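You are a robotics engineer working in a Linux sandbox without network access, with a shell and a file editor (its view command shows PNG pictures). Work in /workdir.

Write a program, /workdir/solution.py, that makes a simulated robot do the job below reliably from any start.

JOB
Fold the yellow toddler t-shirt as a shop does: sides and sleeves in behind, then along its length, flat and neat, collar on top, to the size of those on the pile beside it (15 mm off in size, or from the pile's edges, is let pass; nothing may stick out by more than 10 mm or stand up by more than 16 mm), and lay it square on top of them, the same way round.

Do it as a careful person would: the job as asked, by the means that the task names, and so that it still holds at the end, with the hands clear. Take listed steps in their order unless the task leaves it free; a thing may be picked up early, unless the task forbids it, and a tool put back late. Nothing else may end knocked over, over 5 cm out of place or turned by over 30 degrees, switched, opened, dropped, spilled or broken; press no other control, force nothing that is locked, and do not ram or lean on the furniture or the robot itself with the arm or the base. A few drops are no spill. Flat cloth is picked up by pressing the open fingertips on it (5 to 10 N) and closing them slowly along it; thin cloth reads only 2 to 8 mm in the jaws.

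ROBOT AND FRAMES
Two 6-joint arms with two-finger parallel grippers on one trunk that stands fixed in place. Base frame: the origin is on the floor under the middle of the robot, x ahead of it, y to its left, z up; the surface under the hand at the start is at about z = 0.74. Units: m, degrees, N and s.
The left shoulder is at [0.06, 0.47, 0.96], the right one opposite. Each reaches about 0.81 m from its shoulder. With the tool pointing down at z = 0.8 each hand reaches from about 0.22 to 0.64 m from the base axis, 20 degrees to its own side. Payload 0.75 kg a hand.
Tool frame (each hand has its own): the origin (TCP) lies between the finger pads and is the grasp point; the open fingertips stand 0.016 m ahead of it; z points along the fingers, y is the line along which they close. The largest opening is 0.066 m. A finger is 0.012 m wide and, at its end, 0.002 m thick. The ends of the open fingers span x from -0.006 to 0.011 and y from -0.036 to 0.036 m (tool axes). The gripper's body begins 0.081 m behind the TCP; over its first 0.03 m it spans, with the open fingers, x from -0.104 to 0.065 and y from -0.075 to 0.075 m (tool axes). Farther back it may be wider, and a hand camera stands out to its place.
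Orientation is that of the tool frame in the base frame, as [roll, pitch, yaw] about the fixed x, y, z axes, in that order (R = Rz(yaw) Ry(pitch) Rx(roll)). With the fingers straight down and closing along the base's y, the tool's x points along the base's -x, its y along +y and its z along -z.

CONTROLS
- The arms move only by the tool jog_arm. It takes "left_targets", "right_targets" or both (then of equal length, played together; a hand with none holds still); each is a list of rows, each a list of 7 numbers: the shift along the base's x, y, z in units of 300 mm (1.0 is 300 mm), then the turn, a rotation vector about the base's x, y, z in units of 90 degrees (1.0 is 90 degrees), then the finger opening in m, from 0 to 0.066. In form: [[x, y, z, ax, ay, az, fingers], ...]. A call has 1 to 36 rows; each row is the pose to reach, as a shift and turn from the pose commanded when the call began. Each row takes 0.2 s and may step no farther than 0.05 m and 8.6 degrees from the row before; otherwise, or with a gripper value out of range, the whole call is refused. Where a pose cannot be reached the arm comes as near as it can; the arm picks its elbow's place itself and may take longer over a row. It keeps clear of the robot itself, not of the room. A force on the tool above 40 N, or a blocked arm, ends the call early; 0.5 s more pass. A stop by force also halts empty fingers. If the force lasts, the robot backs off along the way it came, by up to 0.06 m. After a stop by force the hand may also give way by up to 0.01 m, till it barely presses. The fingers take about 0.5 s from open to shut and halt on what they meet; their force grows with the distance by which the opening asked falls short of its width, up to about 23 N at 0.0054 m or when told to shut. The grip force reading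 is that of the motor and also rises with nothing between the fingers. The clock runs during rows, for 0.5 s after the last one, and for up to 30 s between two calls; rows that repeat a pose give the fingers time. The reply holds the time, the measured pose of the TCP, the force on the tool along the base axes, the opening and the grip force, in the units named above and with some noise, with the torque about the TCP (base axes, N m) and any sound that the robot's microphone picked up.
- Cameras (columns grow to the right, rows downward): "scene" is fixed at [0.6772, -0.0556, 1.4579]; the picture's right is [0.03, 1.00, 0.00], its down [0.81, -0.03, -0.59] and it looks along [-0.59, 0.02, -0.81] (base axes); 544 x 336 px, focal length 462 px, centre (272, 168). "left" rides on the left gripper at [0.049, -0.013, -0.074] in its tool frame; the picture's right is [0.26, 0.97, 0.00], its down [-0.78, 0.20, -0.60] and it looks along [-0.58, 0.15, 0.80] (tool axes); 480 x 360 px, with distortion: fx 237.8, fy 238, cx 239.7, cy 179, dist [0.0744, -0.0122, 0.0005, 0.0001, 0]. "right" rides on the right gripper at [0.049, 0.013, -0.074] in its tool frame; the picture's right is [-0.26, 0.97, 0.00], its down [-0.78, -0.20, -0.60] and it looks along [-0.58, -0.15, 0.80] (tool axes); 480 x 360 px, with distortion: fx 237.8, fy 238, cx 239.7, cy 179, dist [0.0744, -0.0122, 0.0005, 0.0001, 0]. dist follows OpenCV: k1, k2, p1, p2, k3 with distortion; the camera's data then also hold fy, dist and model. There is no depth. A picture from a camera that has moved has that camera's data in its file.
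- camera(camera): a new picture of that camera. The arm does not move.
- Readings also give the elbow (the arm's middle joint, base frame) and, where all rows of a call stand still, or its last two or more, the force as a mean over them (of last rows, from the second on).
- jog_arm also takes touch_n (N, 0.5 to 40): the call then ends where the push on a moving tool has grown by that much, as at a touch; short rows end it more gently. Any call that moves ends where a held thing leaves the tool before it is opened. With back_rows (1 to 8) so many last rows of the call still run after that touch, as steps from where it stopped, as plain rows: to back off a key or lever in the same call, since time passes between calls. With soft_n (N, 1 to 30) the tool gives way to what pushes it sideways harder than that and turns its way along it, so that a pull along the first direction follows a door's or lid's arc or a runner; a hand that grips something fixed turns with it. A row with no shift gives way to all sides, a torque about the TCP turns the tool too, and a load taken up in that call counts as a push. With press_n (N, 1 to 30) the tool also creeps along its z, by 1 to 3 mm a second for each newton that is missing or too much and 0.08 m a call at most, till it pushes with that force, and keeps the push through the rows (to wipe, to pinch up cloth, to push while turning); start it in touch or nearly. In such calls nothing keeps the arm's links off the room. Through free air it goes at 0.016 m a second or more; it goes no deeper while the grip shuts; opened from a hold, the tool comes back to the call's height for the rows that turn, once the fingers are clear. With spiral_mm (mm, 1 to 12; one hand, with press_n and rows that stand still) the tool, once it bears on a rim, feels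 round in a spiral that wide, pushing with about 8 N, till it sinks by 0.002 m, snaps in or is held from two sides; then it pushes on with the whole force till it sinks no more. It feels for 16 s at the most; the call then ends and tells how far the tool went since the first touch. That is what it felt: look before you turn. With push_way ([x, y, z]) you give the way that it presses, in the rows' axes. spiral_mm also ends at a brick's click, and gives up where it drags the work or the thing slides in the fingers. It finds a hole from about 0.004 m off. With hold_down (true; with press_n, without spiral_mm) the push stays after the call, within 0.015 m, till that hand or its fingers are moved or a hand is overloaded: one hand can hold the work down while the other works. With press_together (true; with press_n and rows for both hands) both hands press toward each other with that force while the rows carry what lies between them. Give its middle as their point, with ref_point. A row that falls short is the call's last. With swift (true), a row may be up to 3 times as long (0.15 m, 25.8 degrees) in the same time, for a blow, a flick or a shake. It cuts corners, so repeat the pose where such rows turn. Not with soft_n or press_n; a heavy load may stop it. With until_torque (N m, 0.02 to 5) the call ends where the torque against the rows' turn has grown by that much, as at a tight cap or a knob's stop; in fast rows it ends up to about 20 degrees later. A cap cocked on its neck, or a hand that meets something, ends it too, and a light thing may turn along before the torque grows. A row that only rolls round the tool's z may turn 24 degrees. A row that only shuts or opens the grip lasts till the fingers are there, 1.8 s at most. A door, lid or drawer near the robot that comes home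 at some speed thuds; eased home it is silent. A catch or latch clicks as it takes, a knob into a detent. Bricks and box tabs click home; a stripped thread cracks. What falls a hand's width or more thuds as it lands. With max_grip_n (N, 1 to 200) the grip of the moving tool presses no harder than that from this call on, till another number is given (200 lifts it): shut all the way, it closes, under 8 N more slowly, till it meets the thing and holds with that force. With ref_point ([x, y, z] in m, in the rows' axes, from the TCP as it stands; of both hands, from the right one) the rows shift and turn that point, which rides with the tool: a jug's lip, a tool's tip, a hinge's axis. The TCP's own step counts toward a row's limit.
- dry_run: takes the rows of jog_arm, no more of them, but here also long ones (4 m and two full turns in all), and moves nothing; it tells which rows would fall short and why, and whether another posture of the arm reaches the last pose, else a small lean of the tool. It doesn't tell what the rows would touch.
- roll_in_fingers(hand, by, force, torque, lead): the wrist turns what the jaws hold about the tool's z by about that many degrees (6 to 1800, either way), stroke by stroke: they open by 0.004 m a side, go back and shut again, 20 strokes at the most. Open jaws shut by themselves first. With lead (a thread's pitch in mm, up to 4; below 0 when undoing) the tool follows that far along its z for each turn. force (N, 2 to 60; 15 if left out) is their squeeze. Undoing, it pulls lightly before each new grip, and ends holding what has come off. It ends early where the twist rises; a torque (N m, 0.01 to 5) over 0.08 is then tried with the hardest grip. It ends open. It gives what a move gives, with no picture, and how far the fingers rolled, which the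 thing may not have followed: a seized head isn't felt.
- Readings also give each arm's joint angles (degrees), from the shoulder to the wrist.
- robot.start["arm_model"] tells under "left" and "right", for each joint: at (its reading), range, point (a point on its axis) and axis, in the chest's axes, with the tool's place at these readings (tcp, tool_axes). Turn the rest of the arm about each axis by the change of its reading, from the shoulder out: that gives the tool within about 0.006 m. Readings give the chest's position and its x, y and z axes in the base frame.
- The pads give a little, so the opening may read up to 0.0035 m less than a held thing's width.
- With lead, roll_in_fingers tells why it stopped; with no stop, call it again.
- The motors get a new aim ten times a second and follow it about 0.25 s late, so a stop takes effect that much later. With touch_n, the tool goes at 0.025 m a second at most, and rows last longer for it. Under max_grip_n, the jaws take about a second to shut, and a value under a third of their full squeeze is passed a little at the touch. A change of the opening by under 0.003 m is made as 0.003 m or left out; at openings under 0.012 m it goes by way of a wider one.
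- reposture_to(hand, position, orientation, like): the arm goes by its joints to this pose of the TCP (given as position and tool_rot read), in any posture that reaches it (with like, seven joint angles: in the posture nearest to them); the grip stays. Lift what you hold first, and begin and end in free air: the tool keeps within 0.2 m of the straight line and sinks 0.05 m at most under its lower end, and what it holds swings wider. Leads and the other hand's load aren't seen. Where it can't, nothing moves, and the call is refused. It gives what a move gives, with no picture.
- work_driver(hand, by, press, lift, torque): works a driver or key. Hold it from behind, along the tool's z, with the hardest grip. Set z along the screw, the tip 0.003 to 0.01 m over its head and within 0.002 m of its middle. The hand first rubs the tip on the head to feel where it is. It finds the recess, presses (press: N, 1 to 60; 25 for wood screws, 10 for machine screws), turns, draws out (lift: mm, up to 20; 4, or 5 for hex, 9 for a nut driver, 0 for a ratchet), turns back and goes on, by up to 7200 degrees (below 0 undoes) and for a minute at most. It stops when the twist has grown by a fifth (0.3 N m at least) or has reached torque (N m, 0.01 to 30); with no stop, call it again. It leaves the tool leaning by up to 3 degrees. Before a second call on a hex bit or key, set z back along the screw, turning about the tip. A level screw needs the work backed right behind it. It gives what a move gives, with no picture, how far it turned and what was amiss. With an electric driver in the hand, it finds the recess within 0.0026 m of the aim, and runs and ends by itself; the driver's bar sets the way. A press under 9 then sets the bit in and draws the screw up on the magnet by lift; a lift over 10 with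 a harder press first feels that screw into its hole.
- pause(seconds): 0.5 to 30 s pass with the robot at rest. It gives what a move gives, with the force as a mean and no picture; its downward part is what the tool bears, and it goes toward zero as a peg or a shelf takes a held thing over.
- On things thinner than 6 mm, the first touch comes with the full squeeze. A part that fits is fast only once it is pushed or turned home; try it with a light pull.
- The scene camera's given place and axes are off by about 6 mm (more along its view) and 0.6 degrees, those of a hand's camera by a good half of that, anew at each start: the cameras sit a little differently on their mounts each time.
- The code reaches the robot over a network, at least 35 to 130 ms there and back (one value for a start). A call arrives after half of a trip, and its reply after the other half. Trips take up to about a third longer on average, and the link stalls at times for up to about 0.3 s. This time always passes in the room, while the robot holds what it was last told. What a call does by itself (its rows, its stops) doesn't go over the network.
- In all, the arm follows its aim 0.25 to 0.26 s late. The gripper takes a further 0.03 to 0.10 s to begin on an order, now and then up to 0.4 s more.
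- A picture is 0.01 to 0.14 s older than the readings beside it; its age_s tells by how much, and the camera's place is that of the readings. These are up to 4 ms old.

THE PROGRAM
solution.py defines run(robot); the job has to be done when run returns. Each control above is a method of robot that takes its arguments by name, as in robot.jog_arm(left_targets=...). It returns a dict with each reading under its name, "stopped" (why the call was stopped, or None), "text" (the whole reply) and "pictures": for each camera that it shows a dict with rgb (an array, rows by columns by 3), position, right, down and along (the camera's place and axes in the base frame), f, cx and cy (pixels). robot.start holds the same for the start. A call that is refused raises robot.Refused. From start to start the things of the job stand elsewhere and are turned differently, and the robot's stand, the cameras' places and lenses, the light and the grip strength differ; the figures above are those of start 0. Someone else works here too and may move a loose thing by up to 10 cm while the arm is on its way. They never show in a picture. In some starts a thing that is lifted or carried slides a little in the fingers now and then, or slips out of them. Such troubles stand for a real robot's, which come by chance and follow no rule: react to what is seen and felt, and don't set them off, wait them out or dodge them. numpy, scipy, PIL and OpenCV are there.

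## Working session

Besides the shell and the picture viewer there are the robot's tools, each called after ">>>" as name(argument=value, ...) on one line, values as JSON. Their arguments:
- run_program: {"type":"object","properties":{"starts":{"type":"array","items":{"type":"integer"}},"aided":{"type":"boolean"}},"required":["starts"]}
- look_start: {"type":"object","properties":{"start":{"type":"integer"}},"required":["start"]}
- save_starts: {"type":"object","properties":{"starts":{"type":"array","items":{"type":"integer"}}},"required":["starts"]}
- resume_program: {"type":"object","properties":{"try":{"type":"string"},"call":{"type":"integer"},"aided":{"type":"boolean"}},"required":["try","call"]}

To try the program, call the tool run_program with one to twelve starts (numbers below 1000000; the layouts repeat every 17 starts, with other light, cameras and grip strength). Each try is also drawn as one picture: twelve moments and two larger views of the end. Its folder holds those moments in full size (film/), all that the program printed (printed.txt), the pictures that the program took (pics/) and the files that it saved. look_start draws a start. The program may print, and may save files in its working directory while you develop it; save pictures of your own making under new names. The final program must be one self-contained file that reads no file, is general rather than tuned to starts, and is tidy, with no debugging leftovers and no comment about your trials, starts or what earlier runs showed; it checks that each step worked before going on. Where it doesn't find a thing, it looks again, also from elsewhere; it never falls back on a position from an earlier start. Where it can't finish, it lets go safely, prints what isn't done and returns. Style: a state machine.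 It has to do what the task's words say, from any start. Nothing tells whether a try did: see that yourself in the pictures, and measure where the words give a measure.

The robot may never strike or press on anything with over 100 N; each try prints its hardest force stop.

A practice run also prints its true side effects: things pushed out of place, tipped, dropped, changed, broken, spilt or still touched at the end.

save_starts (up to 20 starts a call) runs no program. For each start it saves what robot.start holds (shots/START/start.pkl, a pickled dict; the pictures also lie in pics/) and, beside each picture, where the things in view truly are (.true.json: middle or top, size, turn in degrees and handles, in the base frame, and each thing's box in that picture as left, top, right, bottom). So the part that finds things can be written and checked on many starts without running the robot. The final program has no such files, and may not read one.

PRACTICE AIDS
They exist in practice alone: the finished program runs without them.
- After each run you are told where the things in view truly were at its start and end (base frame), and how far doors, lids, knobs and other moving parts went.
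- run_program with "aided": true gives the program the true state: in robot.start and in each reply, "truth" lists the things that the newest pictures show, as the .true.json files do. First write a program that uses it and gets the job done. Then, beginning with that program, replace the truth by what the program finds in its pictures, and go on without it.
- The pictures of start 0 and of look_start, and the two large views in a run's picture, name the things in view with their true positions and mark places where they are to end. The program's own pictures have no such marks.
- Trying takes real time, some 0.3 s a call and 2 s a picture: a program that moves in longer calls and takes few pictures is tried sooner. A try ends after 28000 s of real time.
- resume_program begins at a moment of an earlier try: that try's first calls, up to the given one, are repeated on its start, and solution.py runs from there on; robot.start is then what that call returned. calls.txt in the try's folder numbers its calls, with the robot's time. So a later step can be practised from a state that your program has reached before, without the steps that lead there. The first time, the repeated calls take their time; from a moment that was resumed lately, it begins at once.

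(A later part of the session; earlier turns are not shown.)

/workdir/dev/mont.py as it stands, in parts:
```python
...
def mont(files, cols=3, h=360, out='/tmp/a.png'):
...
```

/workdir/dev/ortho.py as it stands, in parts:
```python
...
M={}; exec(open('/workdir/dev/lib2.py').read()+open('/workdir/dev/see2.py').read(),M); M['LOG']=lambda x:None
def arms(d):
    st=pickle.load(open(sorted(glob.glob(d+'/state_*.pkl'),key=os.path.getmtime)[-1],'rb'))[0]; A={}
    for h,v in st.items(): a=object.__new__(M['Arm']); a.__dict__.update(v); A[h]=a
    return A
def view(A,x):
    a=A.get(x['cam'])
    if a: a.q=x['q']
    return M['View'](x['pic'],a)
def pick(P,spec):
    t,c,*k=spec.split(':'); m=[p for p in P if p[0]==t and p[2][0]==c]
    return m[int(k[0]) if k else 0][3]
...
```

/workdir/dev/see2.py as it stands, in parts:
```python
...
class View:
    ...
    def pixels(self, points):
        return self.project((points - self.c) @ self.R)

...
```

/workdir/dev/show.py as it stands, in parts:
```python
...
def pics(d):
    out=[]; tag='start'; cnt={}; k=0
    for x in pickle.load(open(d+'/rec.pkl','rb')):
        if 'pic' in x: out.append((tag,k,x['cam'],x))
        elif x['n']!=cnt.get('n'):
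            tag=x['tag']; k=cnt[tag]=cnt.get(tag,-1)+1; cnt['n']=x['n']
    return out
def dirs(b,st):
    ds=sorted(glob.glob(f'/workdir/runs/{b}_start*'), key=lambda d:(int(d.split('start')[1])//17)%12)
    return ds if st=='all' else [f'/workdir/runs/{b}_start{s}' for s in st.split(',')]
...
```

```bash
cd /workdir/dev; for d in $(python3 -c "
from show import dirs
print(*dirs('014','all'))"); do echo "== $d"; grep -E "^\{|STRIP|PACK|FIND|HELD|RESULT|PINCH (flip|edge|length)|IK miss" $d/log.txt | sed -E 's/ own \[\[.*\]\] blue/ blue/' | cut -c1-200; done; python3 show.py 014 all 4 330 "laid top:r"; cp /tmp/a.png /tmp/laid.png;  python3 show.py 014 all 4 330 "slid:r"; cp /tmp/a.png /tmp/slid.png
```

```text
== /workdir/runs/014_start829
{'peel': True, 'h': 0.1, 'gap': 0.03}
    STRIP moved [-5, 1] -0.0 folds [86, 84, 97, 89, 8] 429/481
    PINCH length {'left': 0.0042, 'right': 0.004}
    PACK [5, -3] -0.2 size [212, 184] at [0.486 0.009] 196/286
    FIND slid [-4, -2] -1.4 size [200, 190] at [ 0.418 -0.196] 165/229
    RESULT slid top 34 c [-3, 0, 11] box [[99, 87, 19], [-86, 89, 17], [-78, -90, 9], [104, -90, 13]] neck [90, -1, 2] blue [0.473, -0.401, 0.77] -77.0
    PINCH edge {'right': 0.0048}
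    HELD 0.0048
    RESULT held top 59 c [6, 0, 12] box [[90, 92, -22], [-83, 72, 6], [-35, -83, 34], [112, -84, 5]] neck [95, 19, 8] blue [0.476, -0.41, 0.77] -76.0
    RESULT laid top 47 c [6, -1, 12] box [[95, 89, -13], [-83, 72, 6], [-53, -91, 36], [115, -82, 7]] neck [95, 18, 8] blue [0.476, -0.41, 0.77] -76.0
    RESULT patted top 44 c [5, -2, 11] box [[95, 89, -14], [-84, 72, 5], [-56, -94, 32], [115, -82, 8]] neck [94, 19, 8] blue [0.476, -0.41, 0.77] -76.0
== /workdir/runs/014_start849
{'peel': True, 'h': 0.13, 'gap': 0.03, 'es': 12, 'pat': 'push'}
    STRIP moved [-4, -2] 0.3 folds [92, 81, 84, 93, 9] 445/639
    PINCH length {'left': 0.0029, 'right': 0.004}
    PACK [-1, 3] -1.6 size [205, 188] at [ 0.485 -0.014] 197/345
    FIND slid [-3, 7] 0.6 size [197, 199] at [ 0.445 -0.222] 155/181
    RESULT slid top 35 c [-3, -5, 11] box [[-86, 87, 11], [-81, -96, 20], [96, -92, 28], [97, 78, 25]] neck [94, -6, 2] blue [0.413, -0.443, 0.77] -100.0
    PINCH edge {'right': 0.004}
    HELD 0.0019
    RESULT held top 32 c [11, 57, -2] box [[63, 179, -20], [-94, 79, -18], [-23, -75, 17], [129, 97, -17]] neck [76, 159, -29] blue [0.409, -0.468, 0.77] -100.0
    RESULT laid top 34 c [11, 61, -4] box [[61, 183, -29], [-94, 80, -20], [-6, -83, 17], [130, 96, -25]] neck [75, 161, -37] blue [0.409, -0.468, 0.77] -100.0
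    RESULT pushed top 34 c [7, 109, -6] box [[59, 222, -33], [-97, 120, -27], [-4, -29, 17], [124, 147, -31]] neck [72, 209, -31] blue [0.418, -0.418, 0.77] -97.0
== /workdir/runs/014_start865
{'peel': True, 'h': 0.075, 'gap': 0.1, 'inner': 0.03, 'sz': 0.013}
    STRIP moved [-2, -1] -0.4 folds [95, 79, 82, 92, 8] 444/509
    PINCH length {'left': 0.0043, 'right': 0.004}
    PACK [3, 3] -1.6 size [212, 178] at [ 0.479 -0.008] 215/271
    FIND slid [-4, -4] -1.5 size [207, 186] at [ 0.431 -0.11 ] 175/232
    RESULT slid top 38 c [-10, 0, 12] box [[88, 79, 14], [-95, 86, 11], [-87, -85, 24], [93, -80, 16]] neck [85, -3, 2] blue [0.516, -0.371, 0.77] -73.0
    PINCH edge {'right': 0.0067}
    HELD 0.0067
    RESULT held top 68 c [-11, 0, 15] box [[80, 87, -14], [-95, 76, 8], [-52, -74, 41], [81, -73, 8]] neck [80, 18, 15] blue [0.526, -0.397, 0.77] -68.0
    RESULT laid top 51 c [-12, -2, 13] box [[79, 88, -15], [-95, 77, 7], [-79, -84, 40], [89, -71, 13]] neck [80, 18, 15] blue [0.526, -0.397, 0.77] -68.0
    RESULT patted top 36 c [-13, -2, 11] box [[79, 88, -16], [-97, 76, 5], [-90, -89, 31], [89, -73, 12]] neck [79, 18, 16] blue [0.526, -0.397, 0.77] -68.0
== /workdir/runs/014_start867
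{'peel': True, 'h': 0.09, 'gap': 0.05, 'inner': 0.018, 'lean': 30, 'sz': 0.007}
    STRIP moved [-5, 3] -1.6 folds [81, 81, 94, 90, 9] 437/533
    PINCH length {'left': 0.0029, 'right': 0.0037}
    PACK [2, -1] 0.8 size [191, 177] at [ 0.484 -0.009] 185/306
    FIND slid [2, -1] 0.7 size [190, 187] at [ 0.449 -0.232] 162/225
    RESULT slid top 40 c [-4, 4, 12] box [[-87, 89, 17], [-76, -82, 23], [104, -88, 17], [95, 78, 17]] neck [89, 4, 2] blue [0.438, -0.461, 0.77] -94.0
    PINCH edge {'right': 0.0043}
    HELD 0.0042
    RESULT held top 56 c [-5, -5, 14] box [[-79, 79, 10], [-69, -83, 43], [86, -95, 19], [104, 96, -20]] neck [81, 10, 7] blue [0.436, -0.476, 0.77] -92.0
    RESULT laid top 43 c [-5, -8, 12] box [[-79, 78, 11], [-88, -90, 24], [86, -110, 6], [104, 95, -20]] neck [81, 5, 7] blue [0.436, -0.476, 0.77] -92.0
    RESULT patted top 37 c [-6, -9, 11] box [[-80, 78, 11], [-91, -92, 15], [86, -110, 5], [104, 95, -20]] neck [81, 4, 7] blue [0.436, -0.476, 0.77] -92.0
== /workdir/runs/014_start898
{'flip': True}
    STRIP moved [-1, -1] -0.1 folds [83, 85, 85, 87, 7] 433/580
    PINCH length {'left': 0.0036, 'right': 0.0036}
    PACK [5, -1] 2.3 size [201, 176] at [0.498 0.019] 184/350
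    PINCH flip {'left': 0.0063, 'right': 0.0029}
    FIND flipped [-5, 3] 0.5 size [200, 192] at [ 0.469 -0.023] 155/341
    RESULT flipped top 33 c [-4, -1, 11] box [[-82, -93, 17], [82, -107, 23], [54, 145, 4], [-93, 80, 13]] neck [98, -3, 2] blue [0.518, -0.357, 0.77] -91.0
    FIND slid [14, 27] -8.6 size [214, 174] at [ 0.538 -0.096] 82/210
    RESULT slid top 33 c [17, -21, 11] box [[-101, 86, 4], [-92, -74, 14], [74, -127, 23], [147, 20, 12]] neck [56, 63, 12] blue [0.518, -0.357, 0.77] -91.0
    PINCH edge {'right': 0.0044}
    HELD 0.0044
    RESULT held top 41 c [-1, 1, 14] box [[-118, 91, -27], [-98, -62, 14], [67, -59, 19], [133, 58, -9]] neck [31, 69, 19] blue [0.518, -0.36, 0.77] -91.0
    RESULT laid top 41 c [0, 1, 13] box [[-116, 91, -28], [-99, -63, 11], [68, -59, 19], [133, 58, -12]] neck [31, 69, 19] blue [0.518, -0.36, 0.77] -91.0
    RESULT patted top 39 c [0, 1, 12] box [[-115, 89, -33], [-93, -76, 12], [70, -62, 15], [133, 58, -14]] neck [32, 71, 21] blue [0.518, -0.36, 0.77] -91.0
== /workdir/runs/014_start902
{'flip': True, 'h': 0.065, 'fi': 0.03, 'sz': 0.013, 'es': 12}
    STRIP moved [-7, -1] 0.2 folds [93, 81, 82, 93, 9] 446/705
    PINCH length {'left': 0.0032, 'right': 0.0032}
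    PACK [1, 0] -1.7 size [203, 185] at [ 0.474 -0.015] 215/341
    PINCH flip {'left': 0.0076, 'right': 0.006}
    FIND flipped [-6, -6] -3.8 size [204, 190] at [ 0.474 -0.014] 217/348
    RESULT flipped top 36 c [-8, 3, 13] box [[90, -92, 7], [93, 80, 13], [-93, 87, 14], [-89, -88, 15]] neck [96, -5, 2] blue [0.45, -0.418, 0.77] -73.0
    FIND slid [-4, 3] 0.8 size [203, 187] at [ 0.374 -0.193] 38/171
    RESULT slid top 37 c [18, -10, 12] box [[54, 110, 17], [-102, 1, 15], [17, -131, 23], [154, -17, 15]] neck [105, 50, 2] blue [0.45, -0.418, 0.77] -73.0
    PINCH edge {'right': 0.0036}
    HELD 0.0036
    RESULT held top 46 c [-4, 17, 11] box [[-40, 140, -29], [-112, 0, 19], [23, -81, 20], [125, 26, -10]] neck [66, 81, 15] blue [0.464, -0.458, 0.77] -70.0
    RESULT laid top 43 c [-5, 19, 10] box [[-40, 140, -30], [-114, 1, 16], [24, -81, 15], [124, 26, -15]] neck [67, 84, 12] blue [0.464, -0.458, 0.77] -70.0
    RESULT patted top 37 c [-7, 20, 8] box [[-41, 140, -30], [-117, 1, 11], [24, -80, 17], [122, 26, -16]] neck [70, 84, 12] blue [0.464, -0.458, 0.77] -70.0
== /workdir/runs/014_start920
{'flip': True, 'h': 0.11, 'fi': 0.018, 'sz': 0.007, 'inner': 0.018}
    STRIP moved [-1, -11] 0.5 folds [92, 81, 86, 87, 6] 429/616
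    PINCH length {'left': 0.0033, 'right': 0.0036}
    PACK [7, 4] -0.6 size [213, 192] at [ 0.488 -0.028] 202/286
    PINCH flip {'left': 0.0036, 'right': 0.0}
    PINCH flip {'right': 0.0}
    PINCH flip {'right': 0.0026}
    FIND flipped [-7, -1] -3.9 size [202, 206] at [ 0.459 -0.019] 188/345
    RESULT flipped top 41 c [-4, 5, 13] box [[81, -100, 5], [74, 129, 5], [-86, 91, 7], [-87, -89, 14]] neck [97, -4, 2] blue [0.399, -0.503, 0.77] -109.0
    FIND slid [-9, -22] -4.3 size [213, 196] at [ 0.464 -0.297] 63/155
    RESULT slid top 40 c [-1, 17, 12] box [[-111, 68, 8], [-43, -102, 16], [117, -44, 6], [25, 159, 4]] neck [96, 45, 8] blue [0.399, -0.503, 0.77] -109.0
    PINCH edge {'right': 0.0026}
    HELD 0.002
    RESULT held top 36 c [-11, 44, 1] box [[-23, 183, -34], [-122, 53, -7], [-13, -88, 21], [113, 26, -14]] neck [74, 94, 0] blue [0.379, -0.548, 0.77] -110.0
    RESULT laid top 35 c [-11, 48, 0] box [[-23, 183, -35], [-123, 55, -14], [-12, -81, 14], [115, 24, -16]] neck [74, 99, -12] blue [0.379, -0.548, 0.77] -110.0
    RESULT patted top 30 c [-13, 50, -2] box [[-24, 184, -35], [-124, 56, -17], [-16, -83, 15], [115, 24, -16]] neck [73, 102, -14] blue [0.379, -0.548, 0.77] -110.0
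== /workdir/runs/014_start938
{'flip': True, 'h': 0.085, 'lean': 35, 'fv': 0.028, 'inner': 0.03}
    STRIP moved [-3, 4] -0.2 folds [72, 77, 88, 93, 8] 379/474
    PINCH length {'left': 0.0037, 'right': 0.0037}
    PACK [12, 0] -0.4 size [211, 175] at [0.489 0.012] 201/275
    PINCH flip {'left': 0.0041, 'right': 0.0067}
    FIND flipped [-24, 7] -10.0 size [211, 178] at [ 0.483 -0.027] 101/269
    RESULT flipped top 43 c [4, 31, 12] box [[60, -100, 9], [100, 125, 12], [-59, 138, 25], [-85, -36, 7]] neck [102, 18, 2] blue [0.5, -0.384, 0.77] -70.0
    FIND slid [-19, 2] -7.3 size [219, 180] at [ 0.401 -0.169] 77/151
    RESULT slid top 40 c [12, 18, 11] box [[27, 149, 12], [-104, 60, 22], [-15, -91, 9], [137, -49, 15]] neck [95, 68, 2] blue [0.5, -0.384, 0.77] -70.0
    PINCH edge {'right': 0.0059}
    HELD 0.003
    RESULT held top 35 c [-8, 39, 3] box [[-12, 167, -29], [-122, 62, 13], [-28, -71, 26], [124, -14, -12]] neck [68, 94, 3] blue [0.51, -0.423, 0.77] -68.0
    RESULT laid top 35 c [-8, 42, 2] box [[-12, 168, -29], [-125, 64, 5], [-14, -73, 13], [125, -14, -13]] neck [69, 96, -5] blue [0.51, -0.423, 0.77] -68.0
    RESULT patted top 31 c [-9, 43, 0] box [[-12, 168, -29], [-127, 63, -3], [-16, -72, 12], [124, -13, -11]] neck [68, 97, -6] blue [0.51, -0.423, 0.77] -68.0
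== /workdir/runs/014_start956
{'h': 0.085, 'lean': -35, 'pat': 'push'}
    STRIP moved [-3, 2] -0.0 folds [69, 81, 97, 92, 6] 428/556
    PINCH length {'left': 0.006, 'right': 0.004}
    PACK [8, -2] 1.2 size [207, 176] at [ 0.49  -0.007] 205/263
    FIND slid [1, -3] -3.4 size [207, 181] at [ 0.334 -0.168] 145/231
    RESULT slid top 36 c [-14, -2, 12] box [[87, 70, 15], [-94, 83, 6], [-88, -89, 22], [97, -75, 8]] neck [77, 1, 2] blue [0.375, -0.401, 0.77] -79.0
    PINCH edge {'right': 0.004}
    HELD 0.0037
    RESULT held top 37 c [2, 7, 11] box [[111, 68, 3], [-64, 98, 0], [-77, -70, 21], [97, -76, 12]] neck [89, 2, 2] blue [0.38, -0.429, 0.77] -79.0
    RESULT laid top 34 c [2, 7, 10] box [[111, 69, 1], [-64, 100, 16], [-80, -69, 19], [98, -80, 2]] neck [90, 2, 2] blue [0.38, -0.429, 0.77] -79.0
    RESULT pushed top 34 c [0, 71, 7] box [[106, 139, 5], [-70, 160, -8], [-81, -8, 20], [99, -14, 3]] neck [89, 68, 2] blue [0.367, -0.376, 0.77] -76.0
== /workdir/runs/014_start974
{'h': 0.065, 'lean': 35, 'inner': 0.035}
    STRIP moved [-7, -2] 0.2 folds [93, 82, 95, 85, 9] 445/485
    PINCH length {'left': 0.0037, 'right': 0.0035}
    PACK [0, -1] -0.7 size [208, 184] at [ 0.485 -0.016] 220/278
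    FIND slid [-4, -2] -0.0 size [197, 195] at [ 0.452 -0.224] 186/227
    RESULT slid top 34 c [-8, 3, 11] box [[-92, 93, 10], [-85, -89, 11], [93, -87, 21], [90, 92, 22]] neck [90, 2, 2] blue [0.434, -0.456, 0.77] -96.0
    PINCH edge {'right': 0.007}
    HELD 0.0062
    RESULT held top 43 c [-15, 6, 7] box [[-103, 89, -8], [-78, -88, 15], [88, -72, 23], [76, 98, -5]] neck [80, 14, 2] blue [0.434, -0.489, 0.77] -93.0
    RESULT laid top 36 c [-15, 5, 6] box [[-104, 89, -12], [-81, -89, 11], [90, -83, 16], [76, 98, -10]] neck [80, 14, 2] blue [0.434, -0.489, 0.77] -93.0
    RESULT patted top 32 c [-15, 6, 6] box [[-105, 88, -16], [-84, -88, 15], [90, -82, 14], [76, 99, -10]] neck [80, 14, 2] blue [0.434, -0.489, 0.77] -93.0
== /workdir/runs/014_start992
{'h': 0.11, 'lean': 35, 'es': 12}
    STRIP moved [-5, 1] -0.5 folds [79, 82, 85, 90, 9] 450/490
    PINCH length {'left': 0.004, 'right': 0.004}
    PACK [1, -1] -0.6 size [206, 183] at [ 0.486 -0.   ] 217/279
    FIND slid [-11, -4] 4.1 size [198, 194] at [ 0.573 -0.135] 200/253
    RESULT slid top 41 c [-3, -2, 11] box [[-83, 88, 12], [-76, -88, 32], [100, -93, 18], [95, 87, 14]] neck [92, -5, 2] blue [0.516, -0.366, 0.77] -107.0
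    PINCH edge {'right': 0.0037}
    HELD 0.0031
    RESULT held top 35 c [-19, 57, 2] box [[-32, 205, -34], [-130, 68, -2], [21, -80, 27], [99, 108, -9]] neck [43, 158, -38] blue [0.516, -0.366, 0.77] -107.0
    RESULT laid top 32 c [-21, 57, 1] box [[-32, 205, -35], [-130, 71, -3], [0, -89, 22], [99, 108, -10]] neck [43, 158, -38] blue [0.516, -0.366, 0.77] -107.0
    RESULT patted top 31 c [-21, 57, 0] box [[-32, 205, -35], [-131, 71, -5], [-1, -88, 21], [99, 108, -10]] neck [43, 158, -38] blue [0.516, -0.366, 0.77] -107.0
== /workdir/runs/014_start1010
{'h': 0.085, 'inner': 0.018, 'es': 4}
    STRIP moved [-2, 2] 0.3 folds [71, 82, 95, 88, 11] 447/631
    PINCH length {'left': 0.0033, 'right': 0.0033}
    PACK [0, 6] 2.8 size [208, 191] at [0.477 0.025] 166/332
    FIND slid [0, 2] -2.1 size [205, 190] at [ 0.274 -0.139] 152/188
    RESULT slid top 30 c [-4, -2, 11] box [[98, 92, 11], [-86, 86, 18], [-92, -85, 18], [96, -86, 15]] neck [91, -14, 2] blue [0.337, -0.364, 0.77] -73.0
    PINCH edge {'right': 0.0004}
    PINCH edge {'right': 0.0}
    PINCH edge {'right': 0.0035}
    HELD 0.0033
    RESULT held top 42 c [-13, 52, -2] box [[82, 133, -38], [-35, 207, -36], [-24, -85, 17], [89, -73, 2]] neck [35, 157, -38] blue [0.36, -0.417, 0.77] -63.0
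    RESULT laid top 44 c [-17, 57, -6] box [[82, 133, -38], [-46, 199, -29], [-26, -76, 11], [88, -73, 7]] neck [35, 157, -38] blue [0.36, -0.418, 0.77] -63.0
    RESULT patted top 42 c [-18, 57, -7] box [[82, 133, -38], [-46, 199, -29], [-29, -75, 8], [85, -71, 10]] neck [35, 157, -38] blue [0.36, -0.417, 0.77] -63.0
```

View /tmp/laid.png

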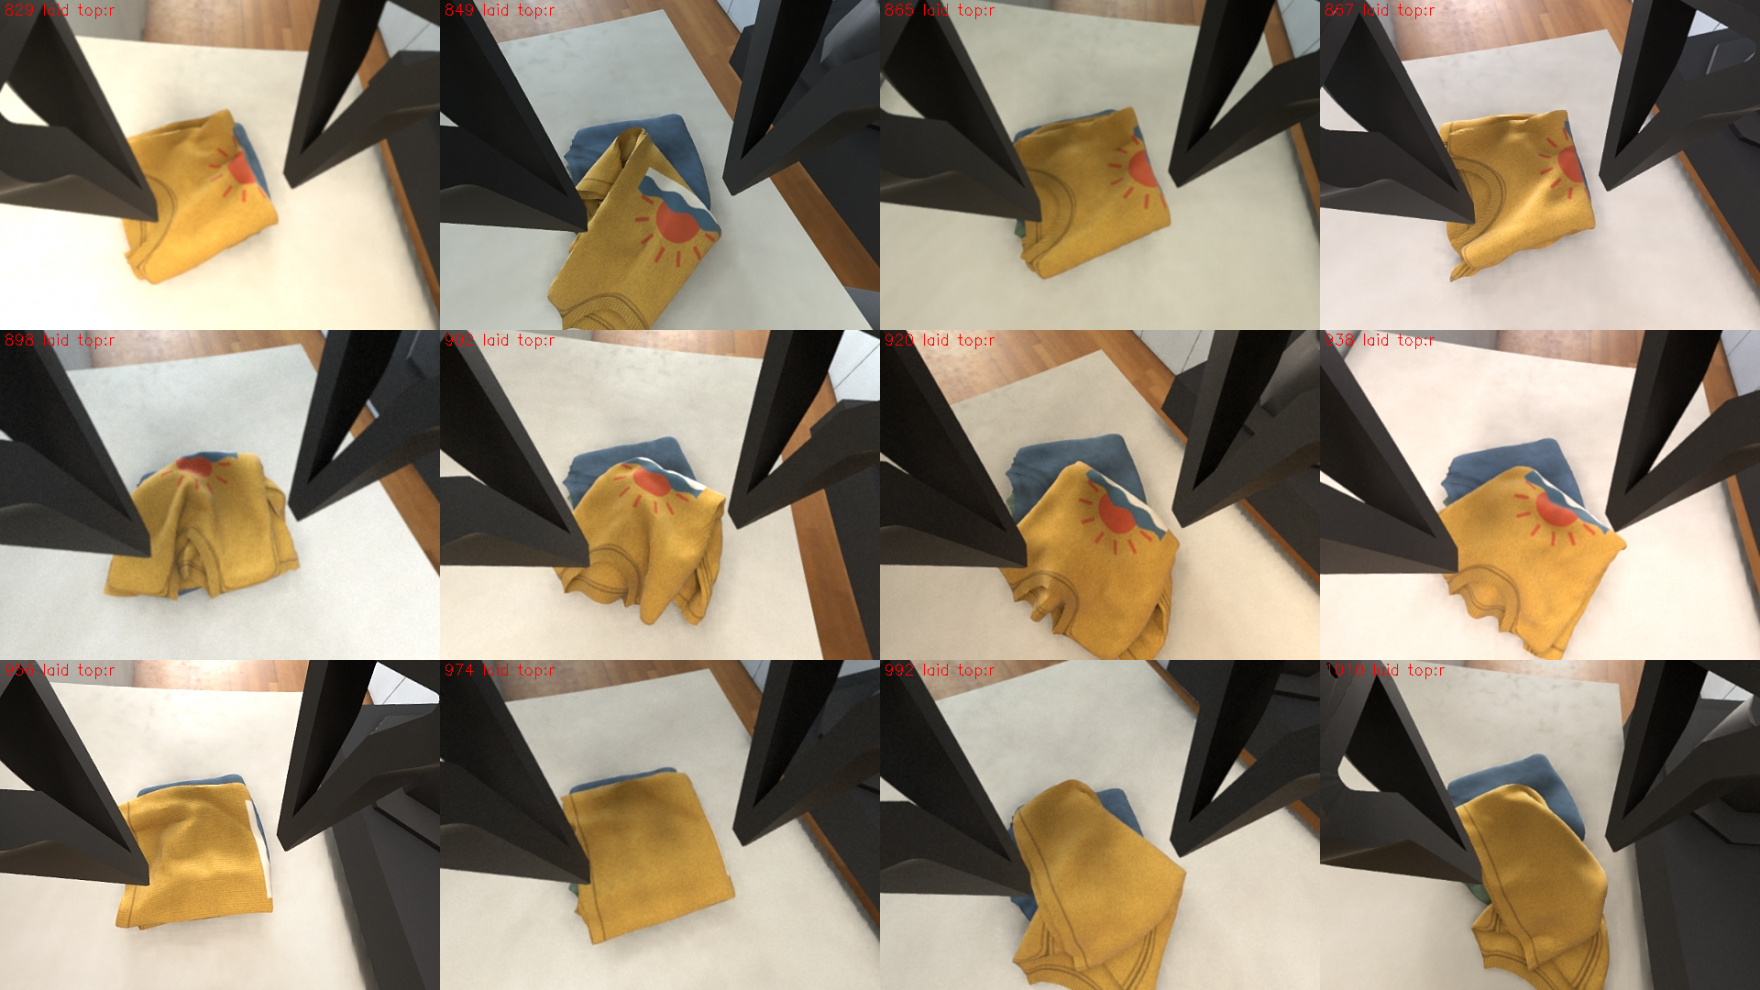

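View /tmp/slid.png

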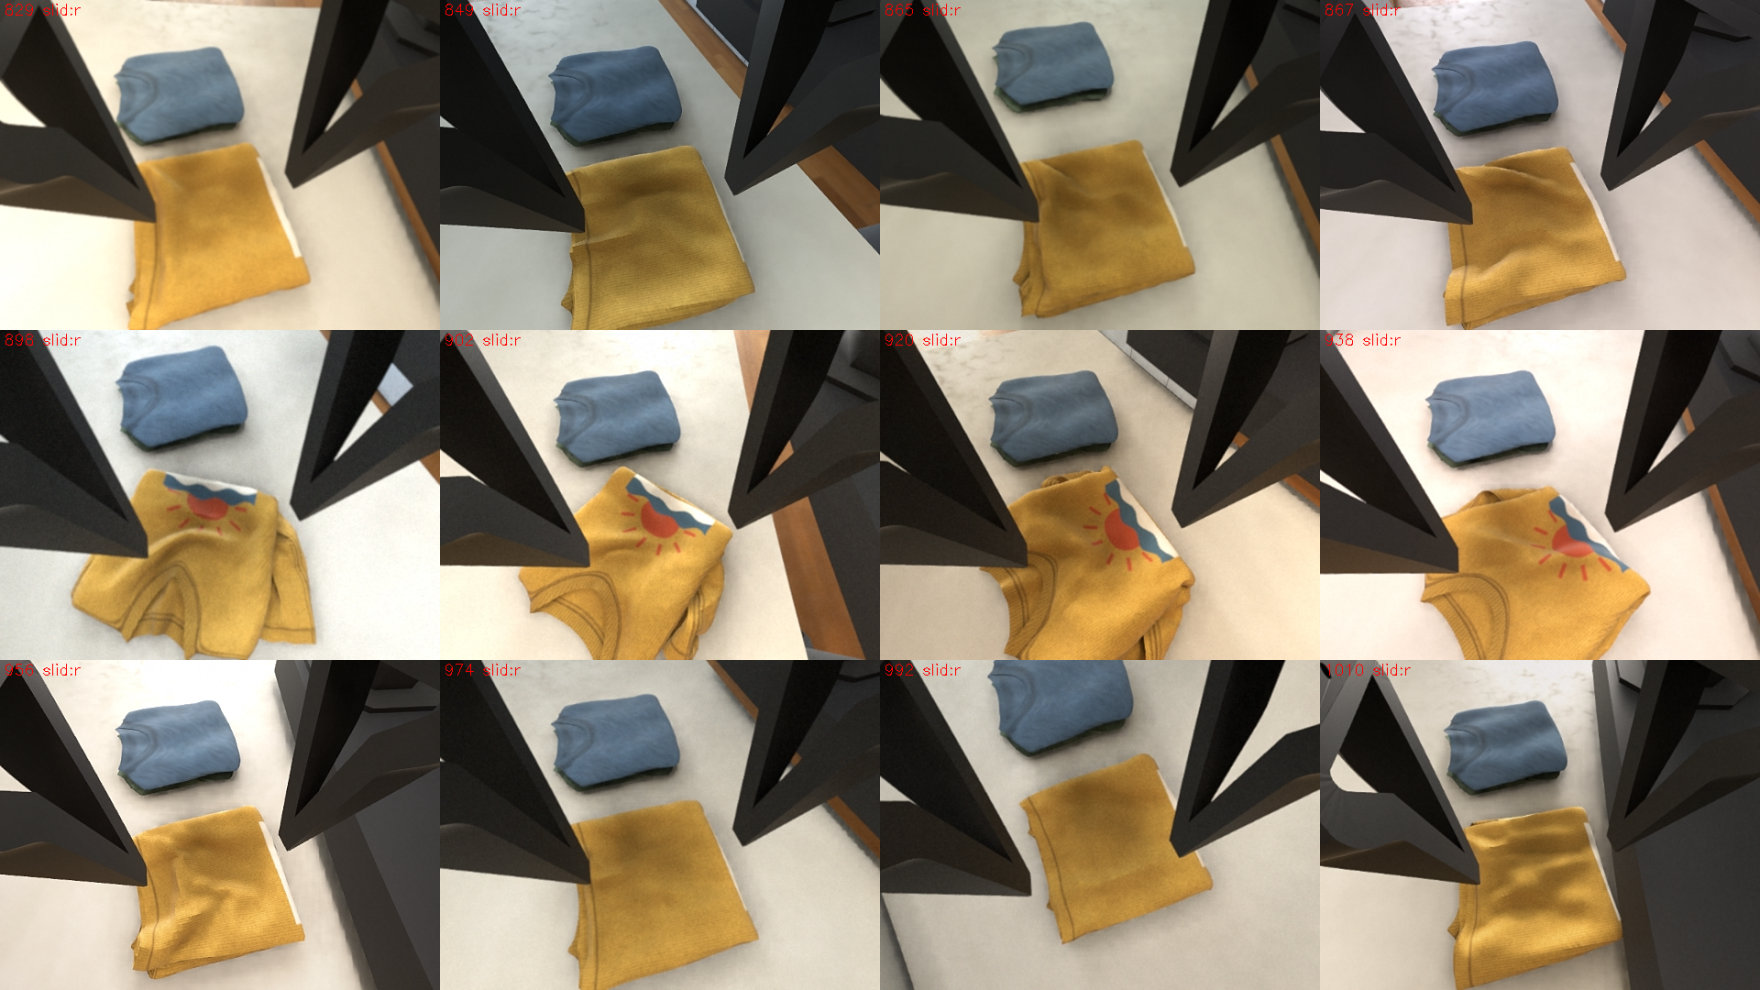

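```bash
cd /workdir/dev; python3 show.py 014 829,865,867 5 300 "edge shut:r" haul:r:0 haul:r:1 haul:r:2 haul:r:3; cp /tmp/a.png /tmp/p1.png; cat > crop.py <<'E'
"""crop.py BATCH STARTS cols size half spec... : crops about the yellow patch, enlarged"""
import sys; a=sys.argv; sys.argv=['x']
from ortho import *
b,st,cols,size,half=a[1:6]; half=int(half); ims=[]
for d in dirs(b,st):
    P=pics(d)
    for spec in a[6:]:
        try:
            x=pick(P,spec); v=M['View'](x['pic']); m=v.yellow; im=x['pic']['rgb'][...,::-1]
            c=np.argwhere(m).mean(0).astype(int) if m.any() else np.array(m.shape)//2
            im=np.pad(im,((half,half),(half,half),(0,0)))[c[0]:c[0]+2*half,c[1]:c[1]+2*half]
            if x['cam']!='scene': im=im[::-1,::-1]
        except IndexError: im=np.zeros((9,9,3),np.uint8)
        im=cv2.resize(im,(int(size),)*2,interpolation=cv2.INTER_CUBIC); cv2.putText(im,d.split('start')[1]+' '+spec,(4,16),0,0.5,(0,0,255),1); ims.append(im)
mont(ims,int(cols),int(size))
E
python3 crop.py 014 829,865,867 6 320 70 haul:l:0 haul:l:1 haul:l:2 haul:l:3 "laid top:l" "patted top:l"; cp /tmp/a.png /tmp/p2.png
```

```text
(no output)
```

View /tmp/p1.png

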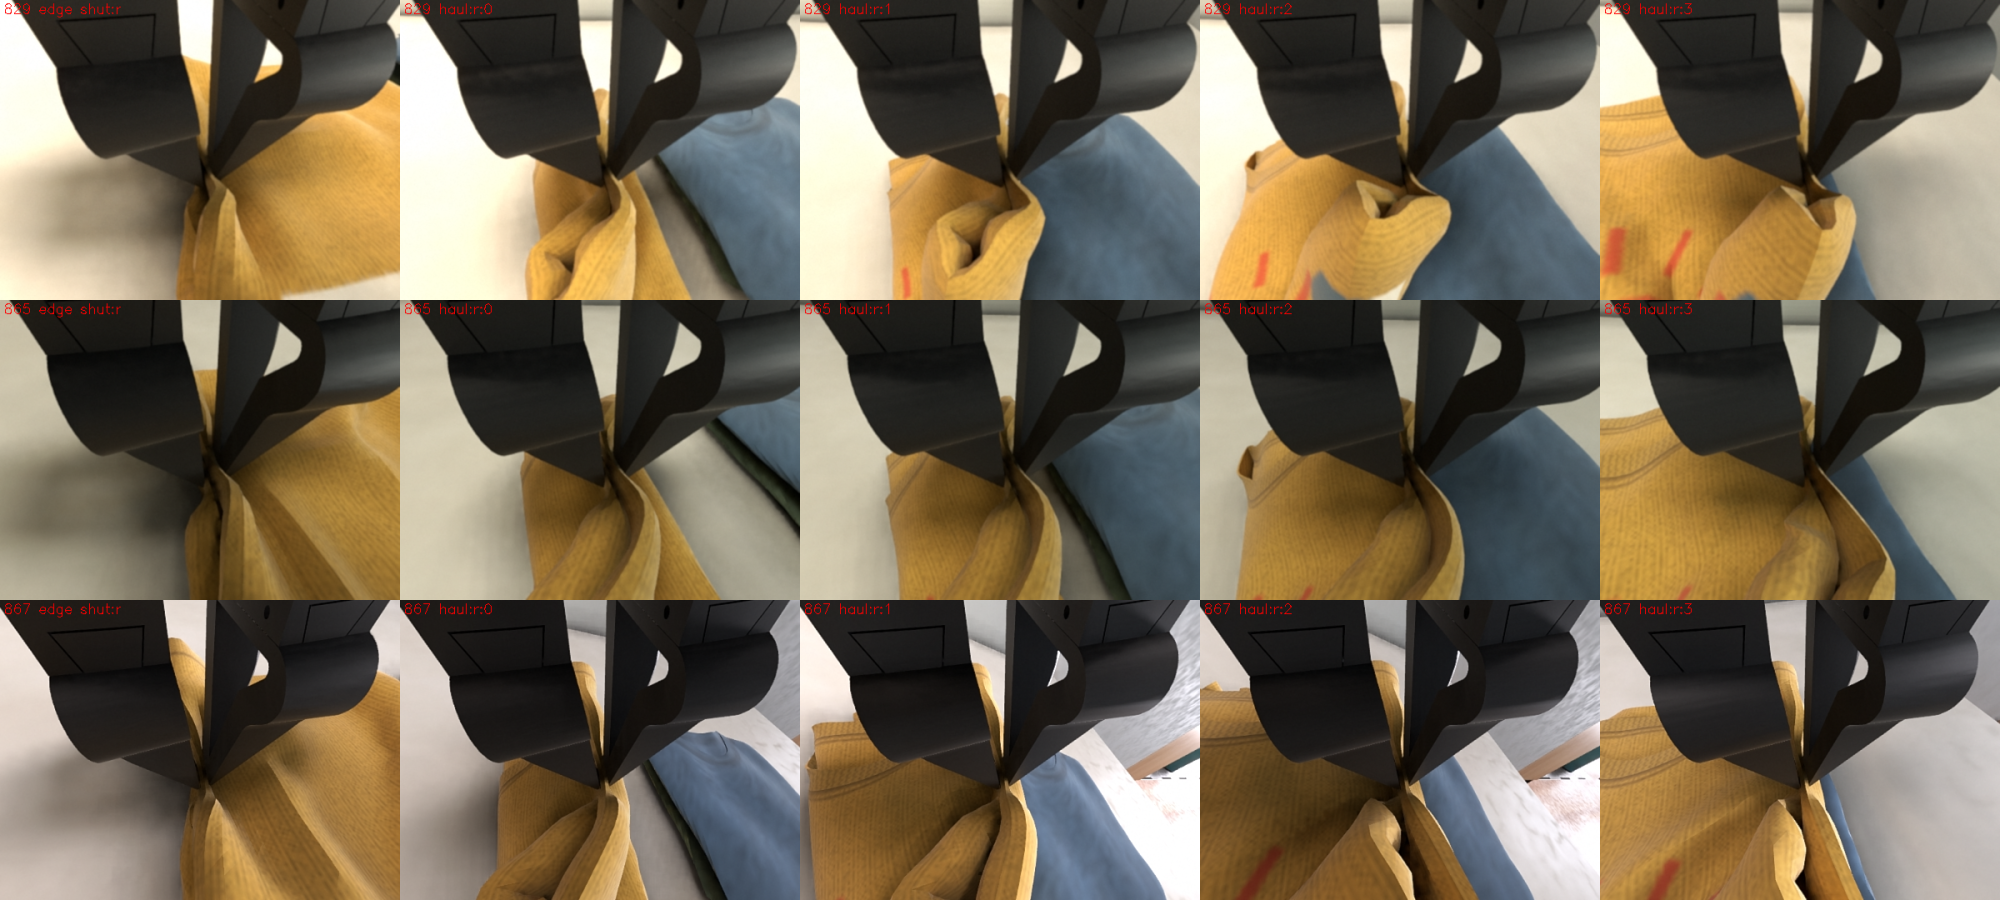

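View /tmp/p2.png

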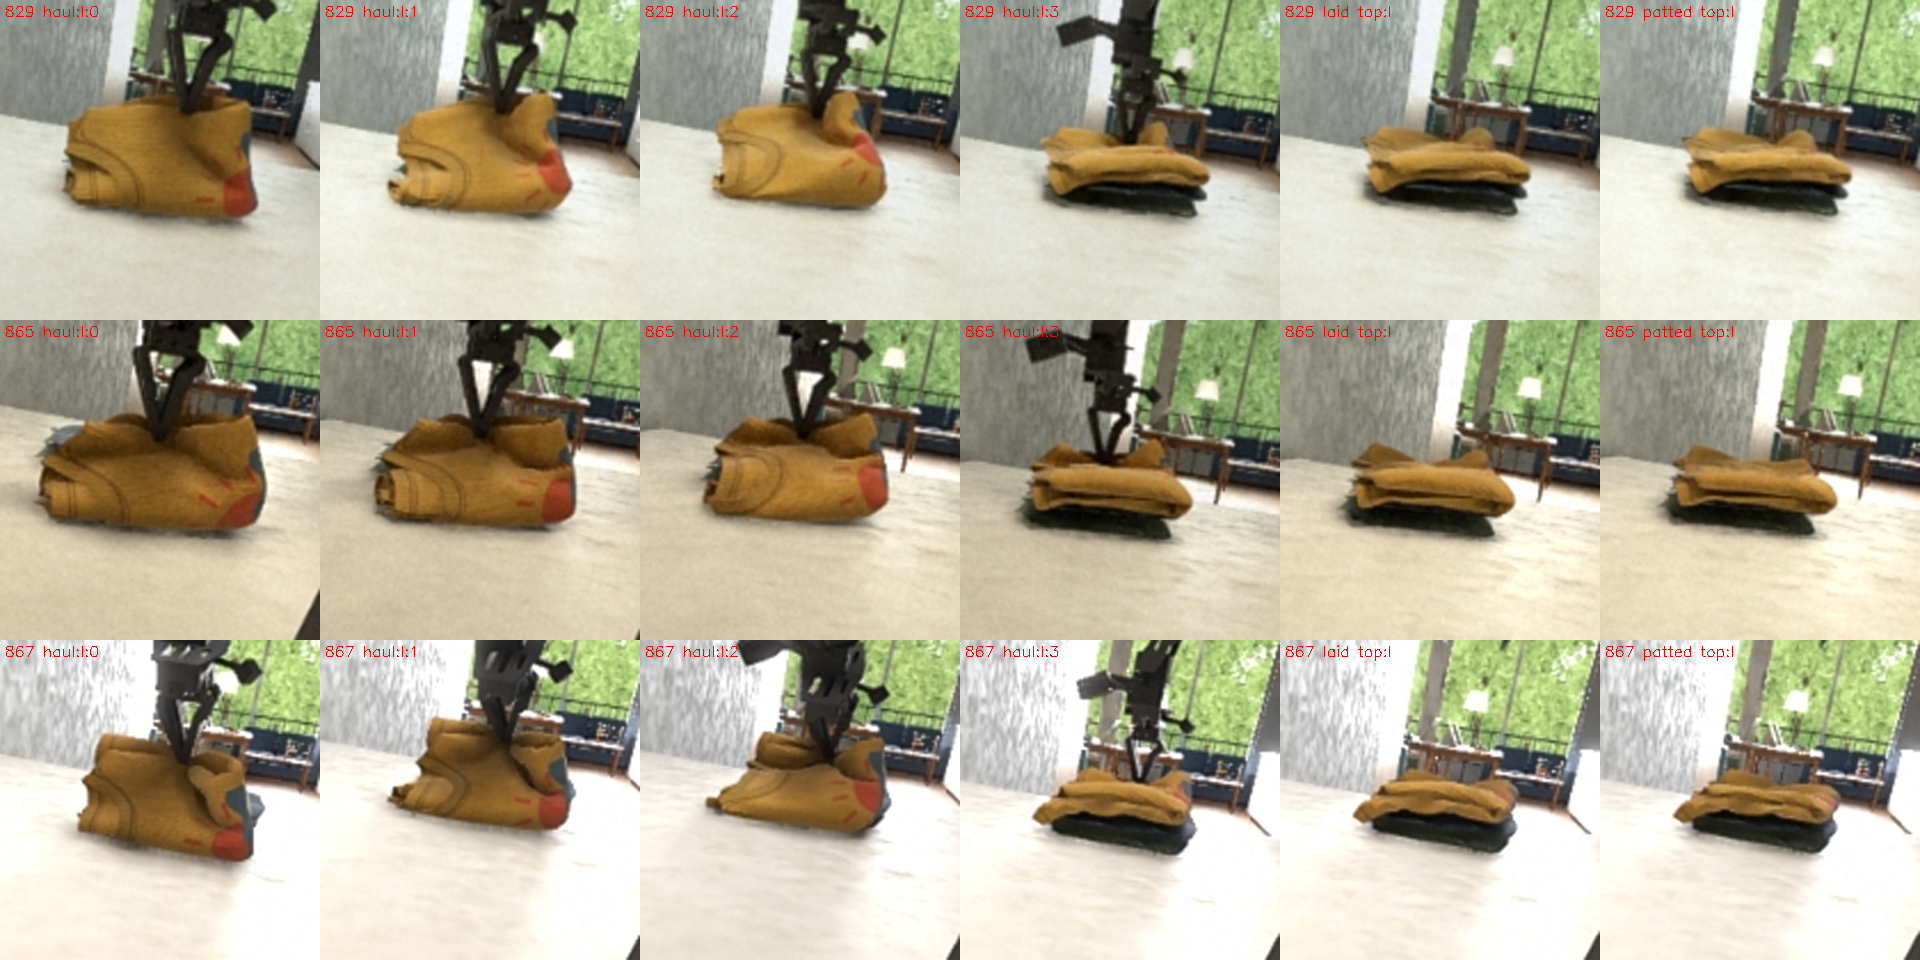

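```bash
cd /workdir/dev; python3 ortho.py 014 all 6 0.24 0.72 -0.15 0.15 0.75 1050 strip:l+strip:r; cp /tmp/a.png /tmp/p1.png; python3 ortho.py 014 all 6 0.34 0.63 -0.15 0.15 0.76 1050 pack:l+pack:r; cp /tmp/a.png /tmp/p2.png
```

```text
(no output)
```

View /tmp/p1.png

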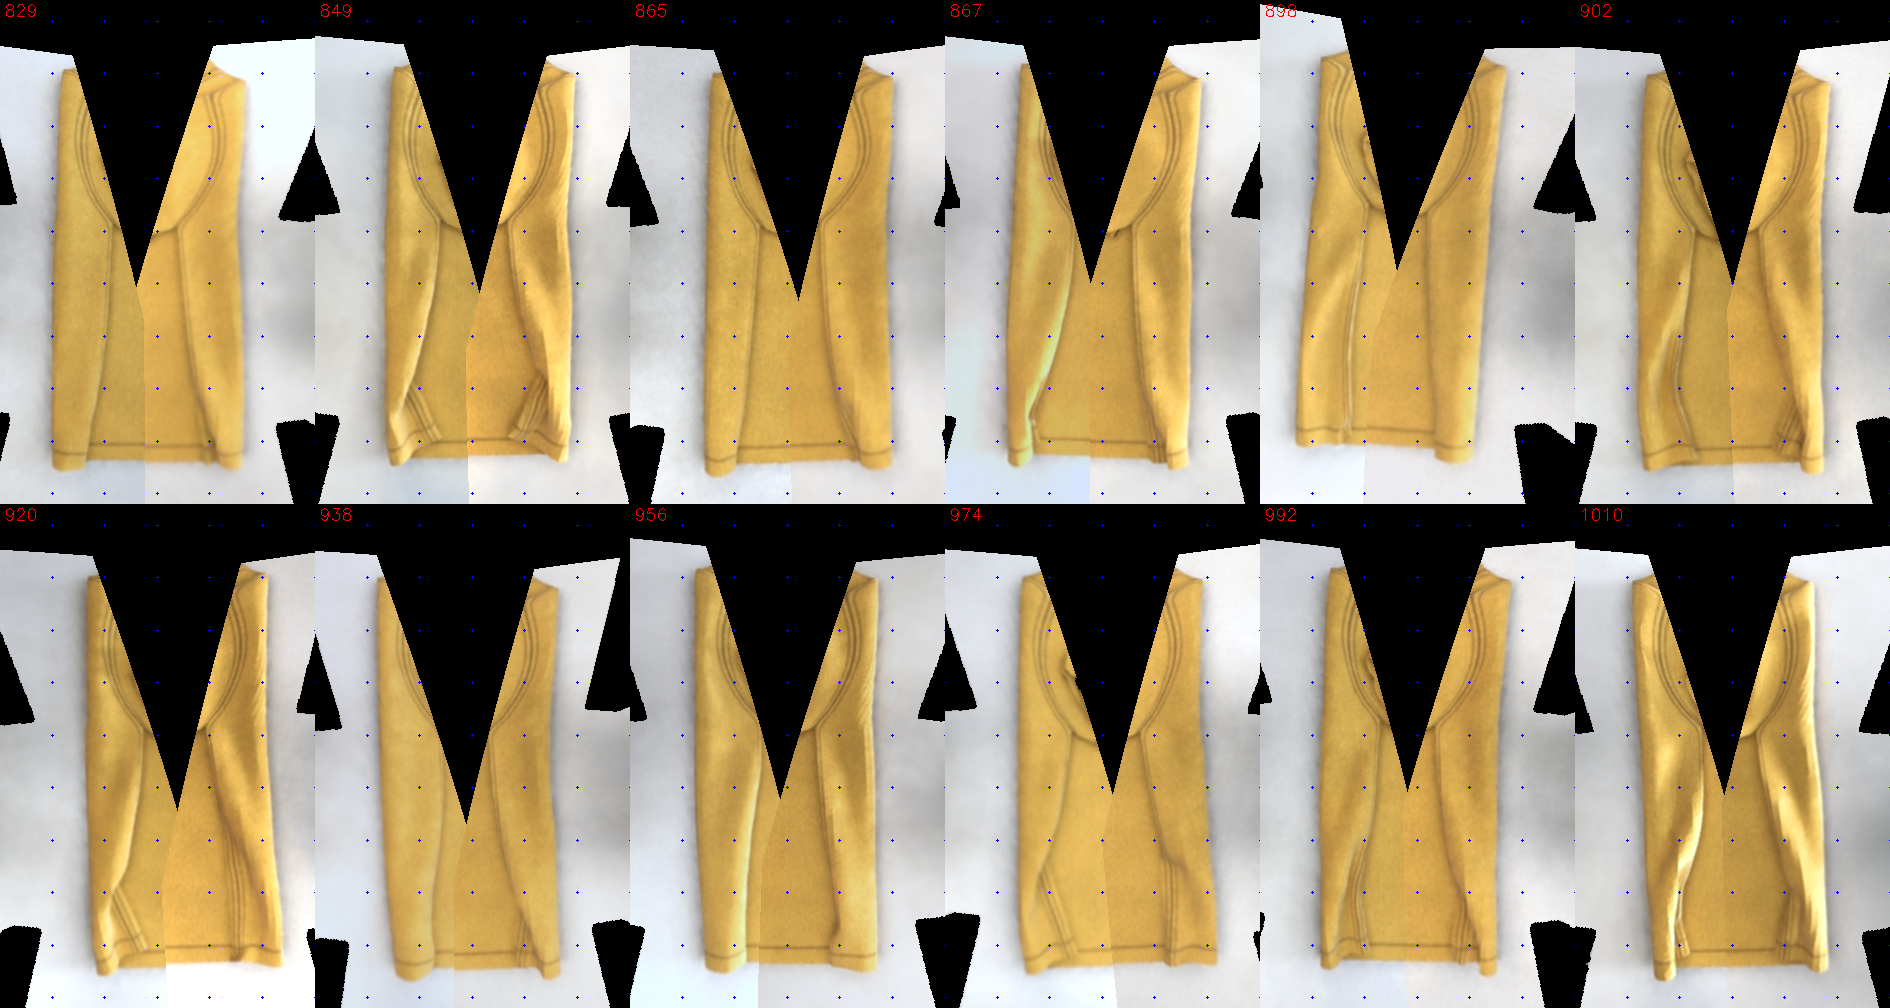

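View /tmp/p2.png

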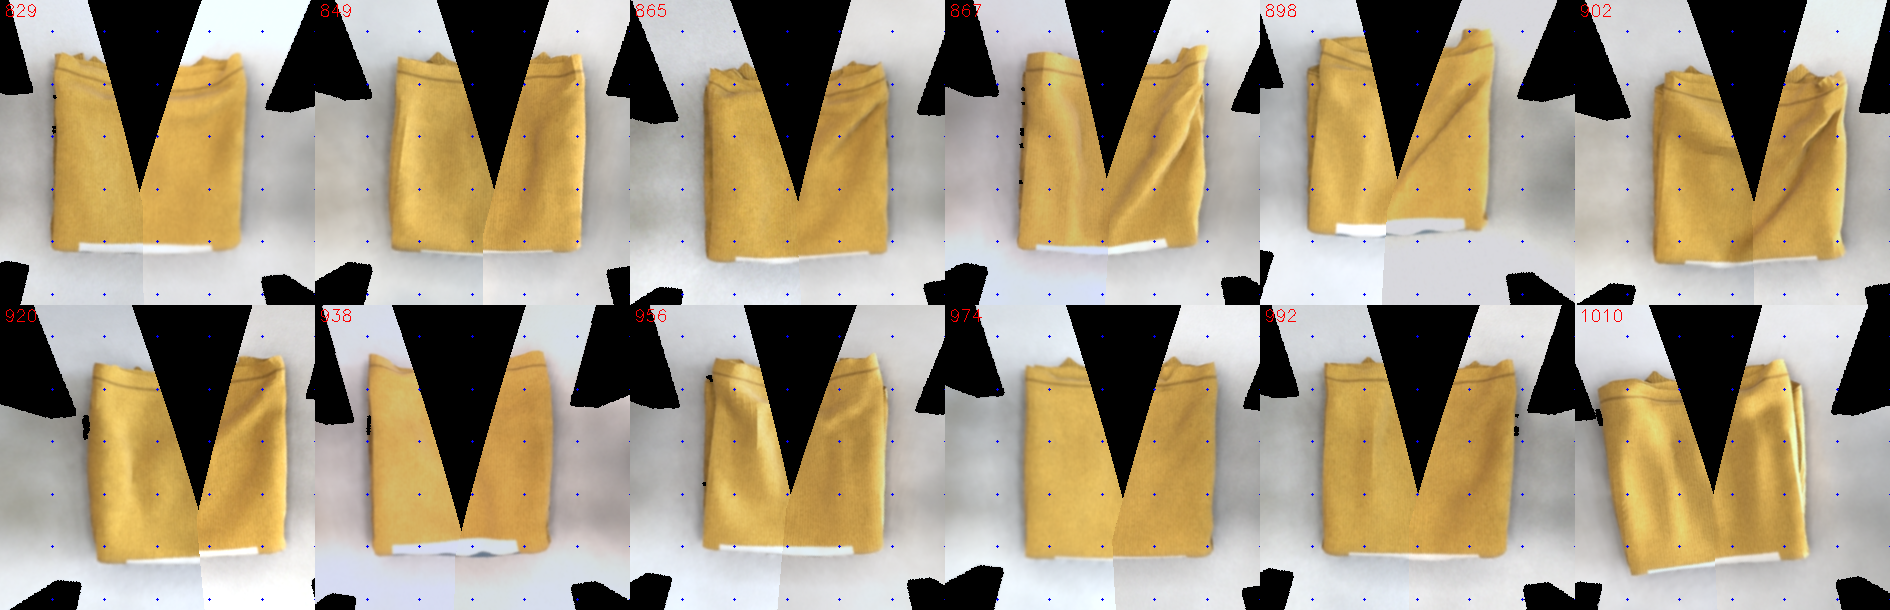

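```bash
cd /workdir/dev; cat > zoom.py <<'E'
"""zoom.py BATCH STARTS cols size  spec@x,y,z,half ... : crops about a base-frame point (or 'tip'), enlarged"""
import sys; a=sys.argv; sys.argv=['x']
from ortho import *
b,st,cols,size=a[1:5]; ims=[]
for d in dirs(b,st):
    P=pics(d); A=arms(d)
    for full in a[5:]:
        spec,at=full.split('@'); at=at.split(','); half=int(at[-1])
        try:
            x=pick(P,spec); v=view(A,x); im=x['pic']['rgb'][...,::-1]
            c=(v.pixels(np.array(list(map(float,at[:3]))))[::-1] if at[0]!='tip' else np.array([150,240+(-6 if x['cam']=='left' else 6)])).astype(int).clip(0,np.array(im.shape[:2]))
            im=np.pad(im,((half,half),(half,half),(0,0)))[c[0]:c[0]+2*half,c[1]:c[1]+2*half]
            if x['cam']!='scene': im=im[::-1,::-1]
        except IndexError: im=np.zeros((9,9,3),np.uint8)
        im=cv2.resize(im,(int(size),)*2,interpolation=cv2.INTER_CUBIC); cv2.putText(im,d.split('start')[1]+' '+spec,(4,16),0,0.5,(0,0,255),1); ims.append(im)
mont(ims,int(cols),int(size))
E
python3 zoom.py 014 829,849,898,920,956,1010 6 300 "hem shut:l@tip,110" "arc:r:0@0.31,0.06,0.75,45" "off:r:0@0.31,0.06,0.75,45"  "hem shut:r@tip,110" "arc:l:0@0.31,-0.06,0.75,45" "off:l:0@0.31,-0.06,0.75,45"
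```

```text
(no output)
```

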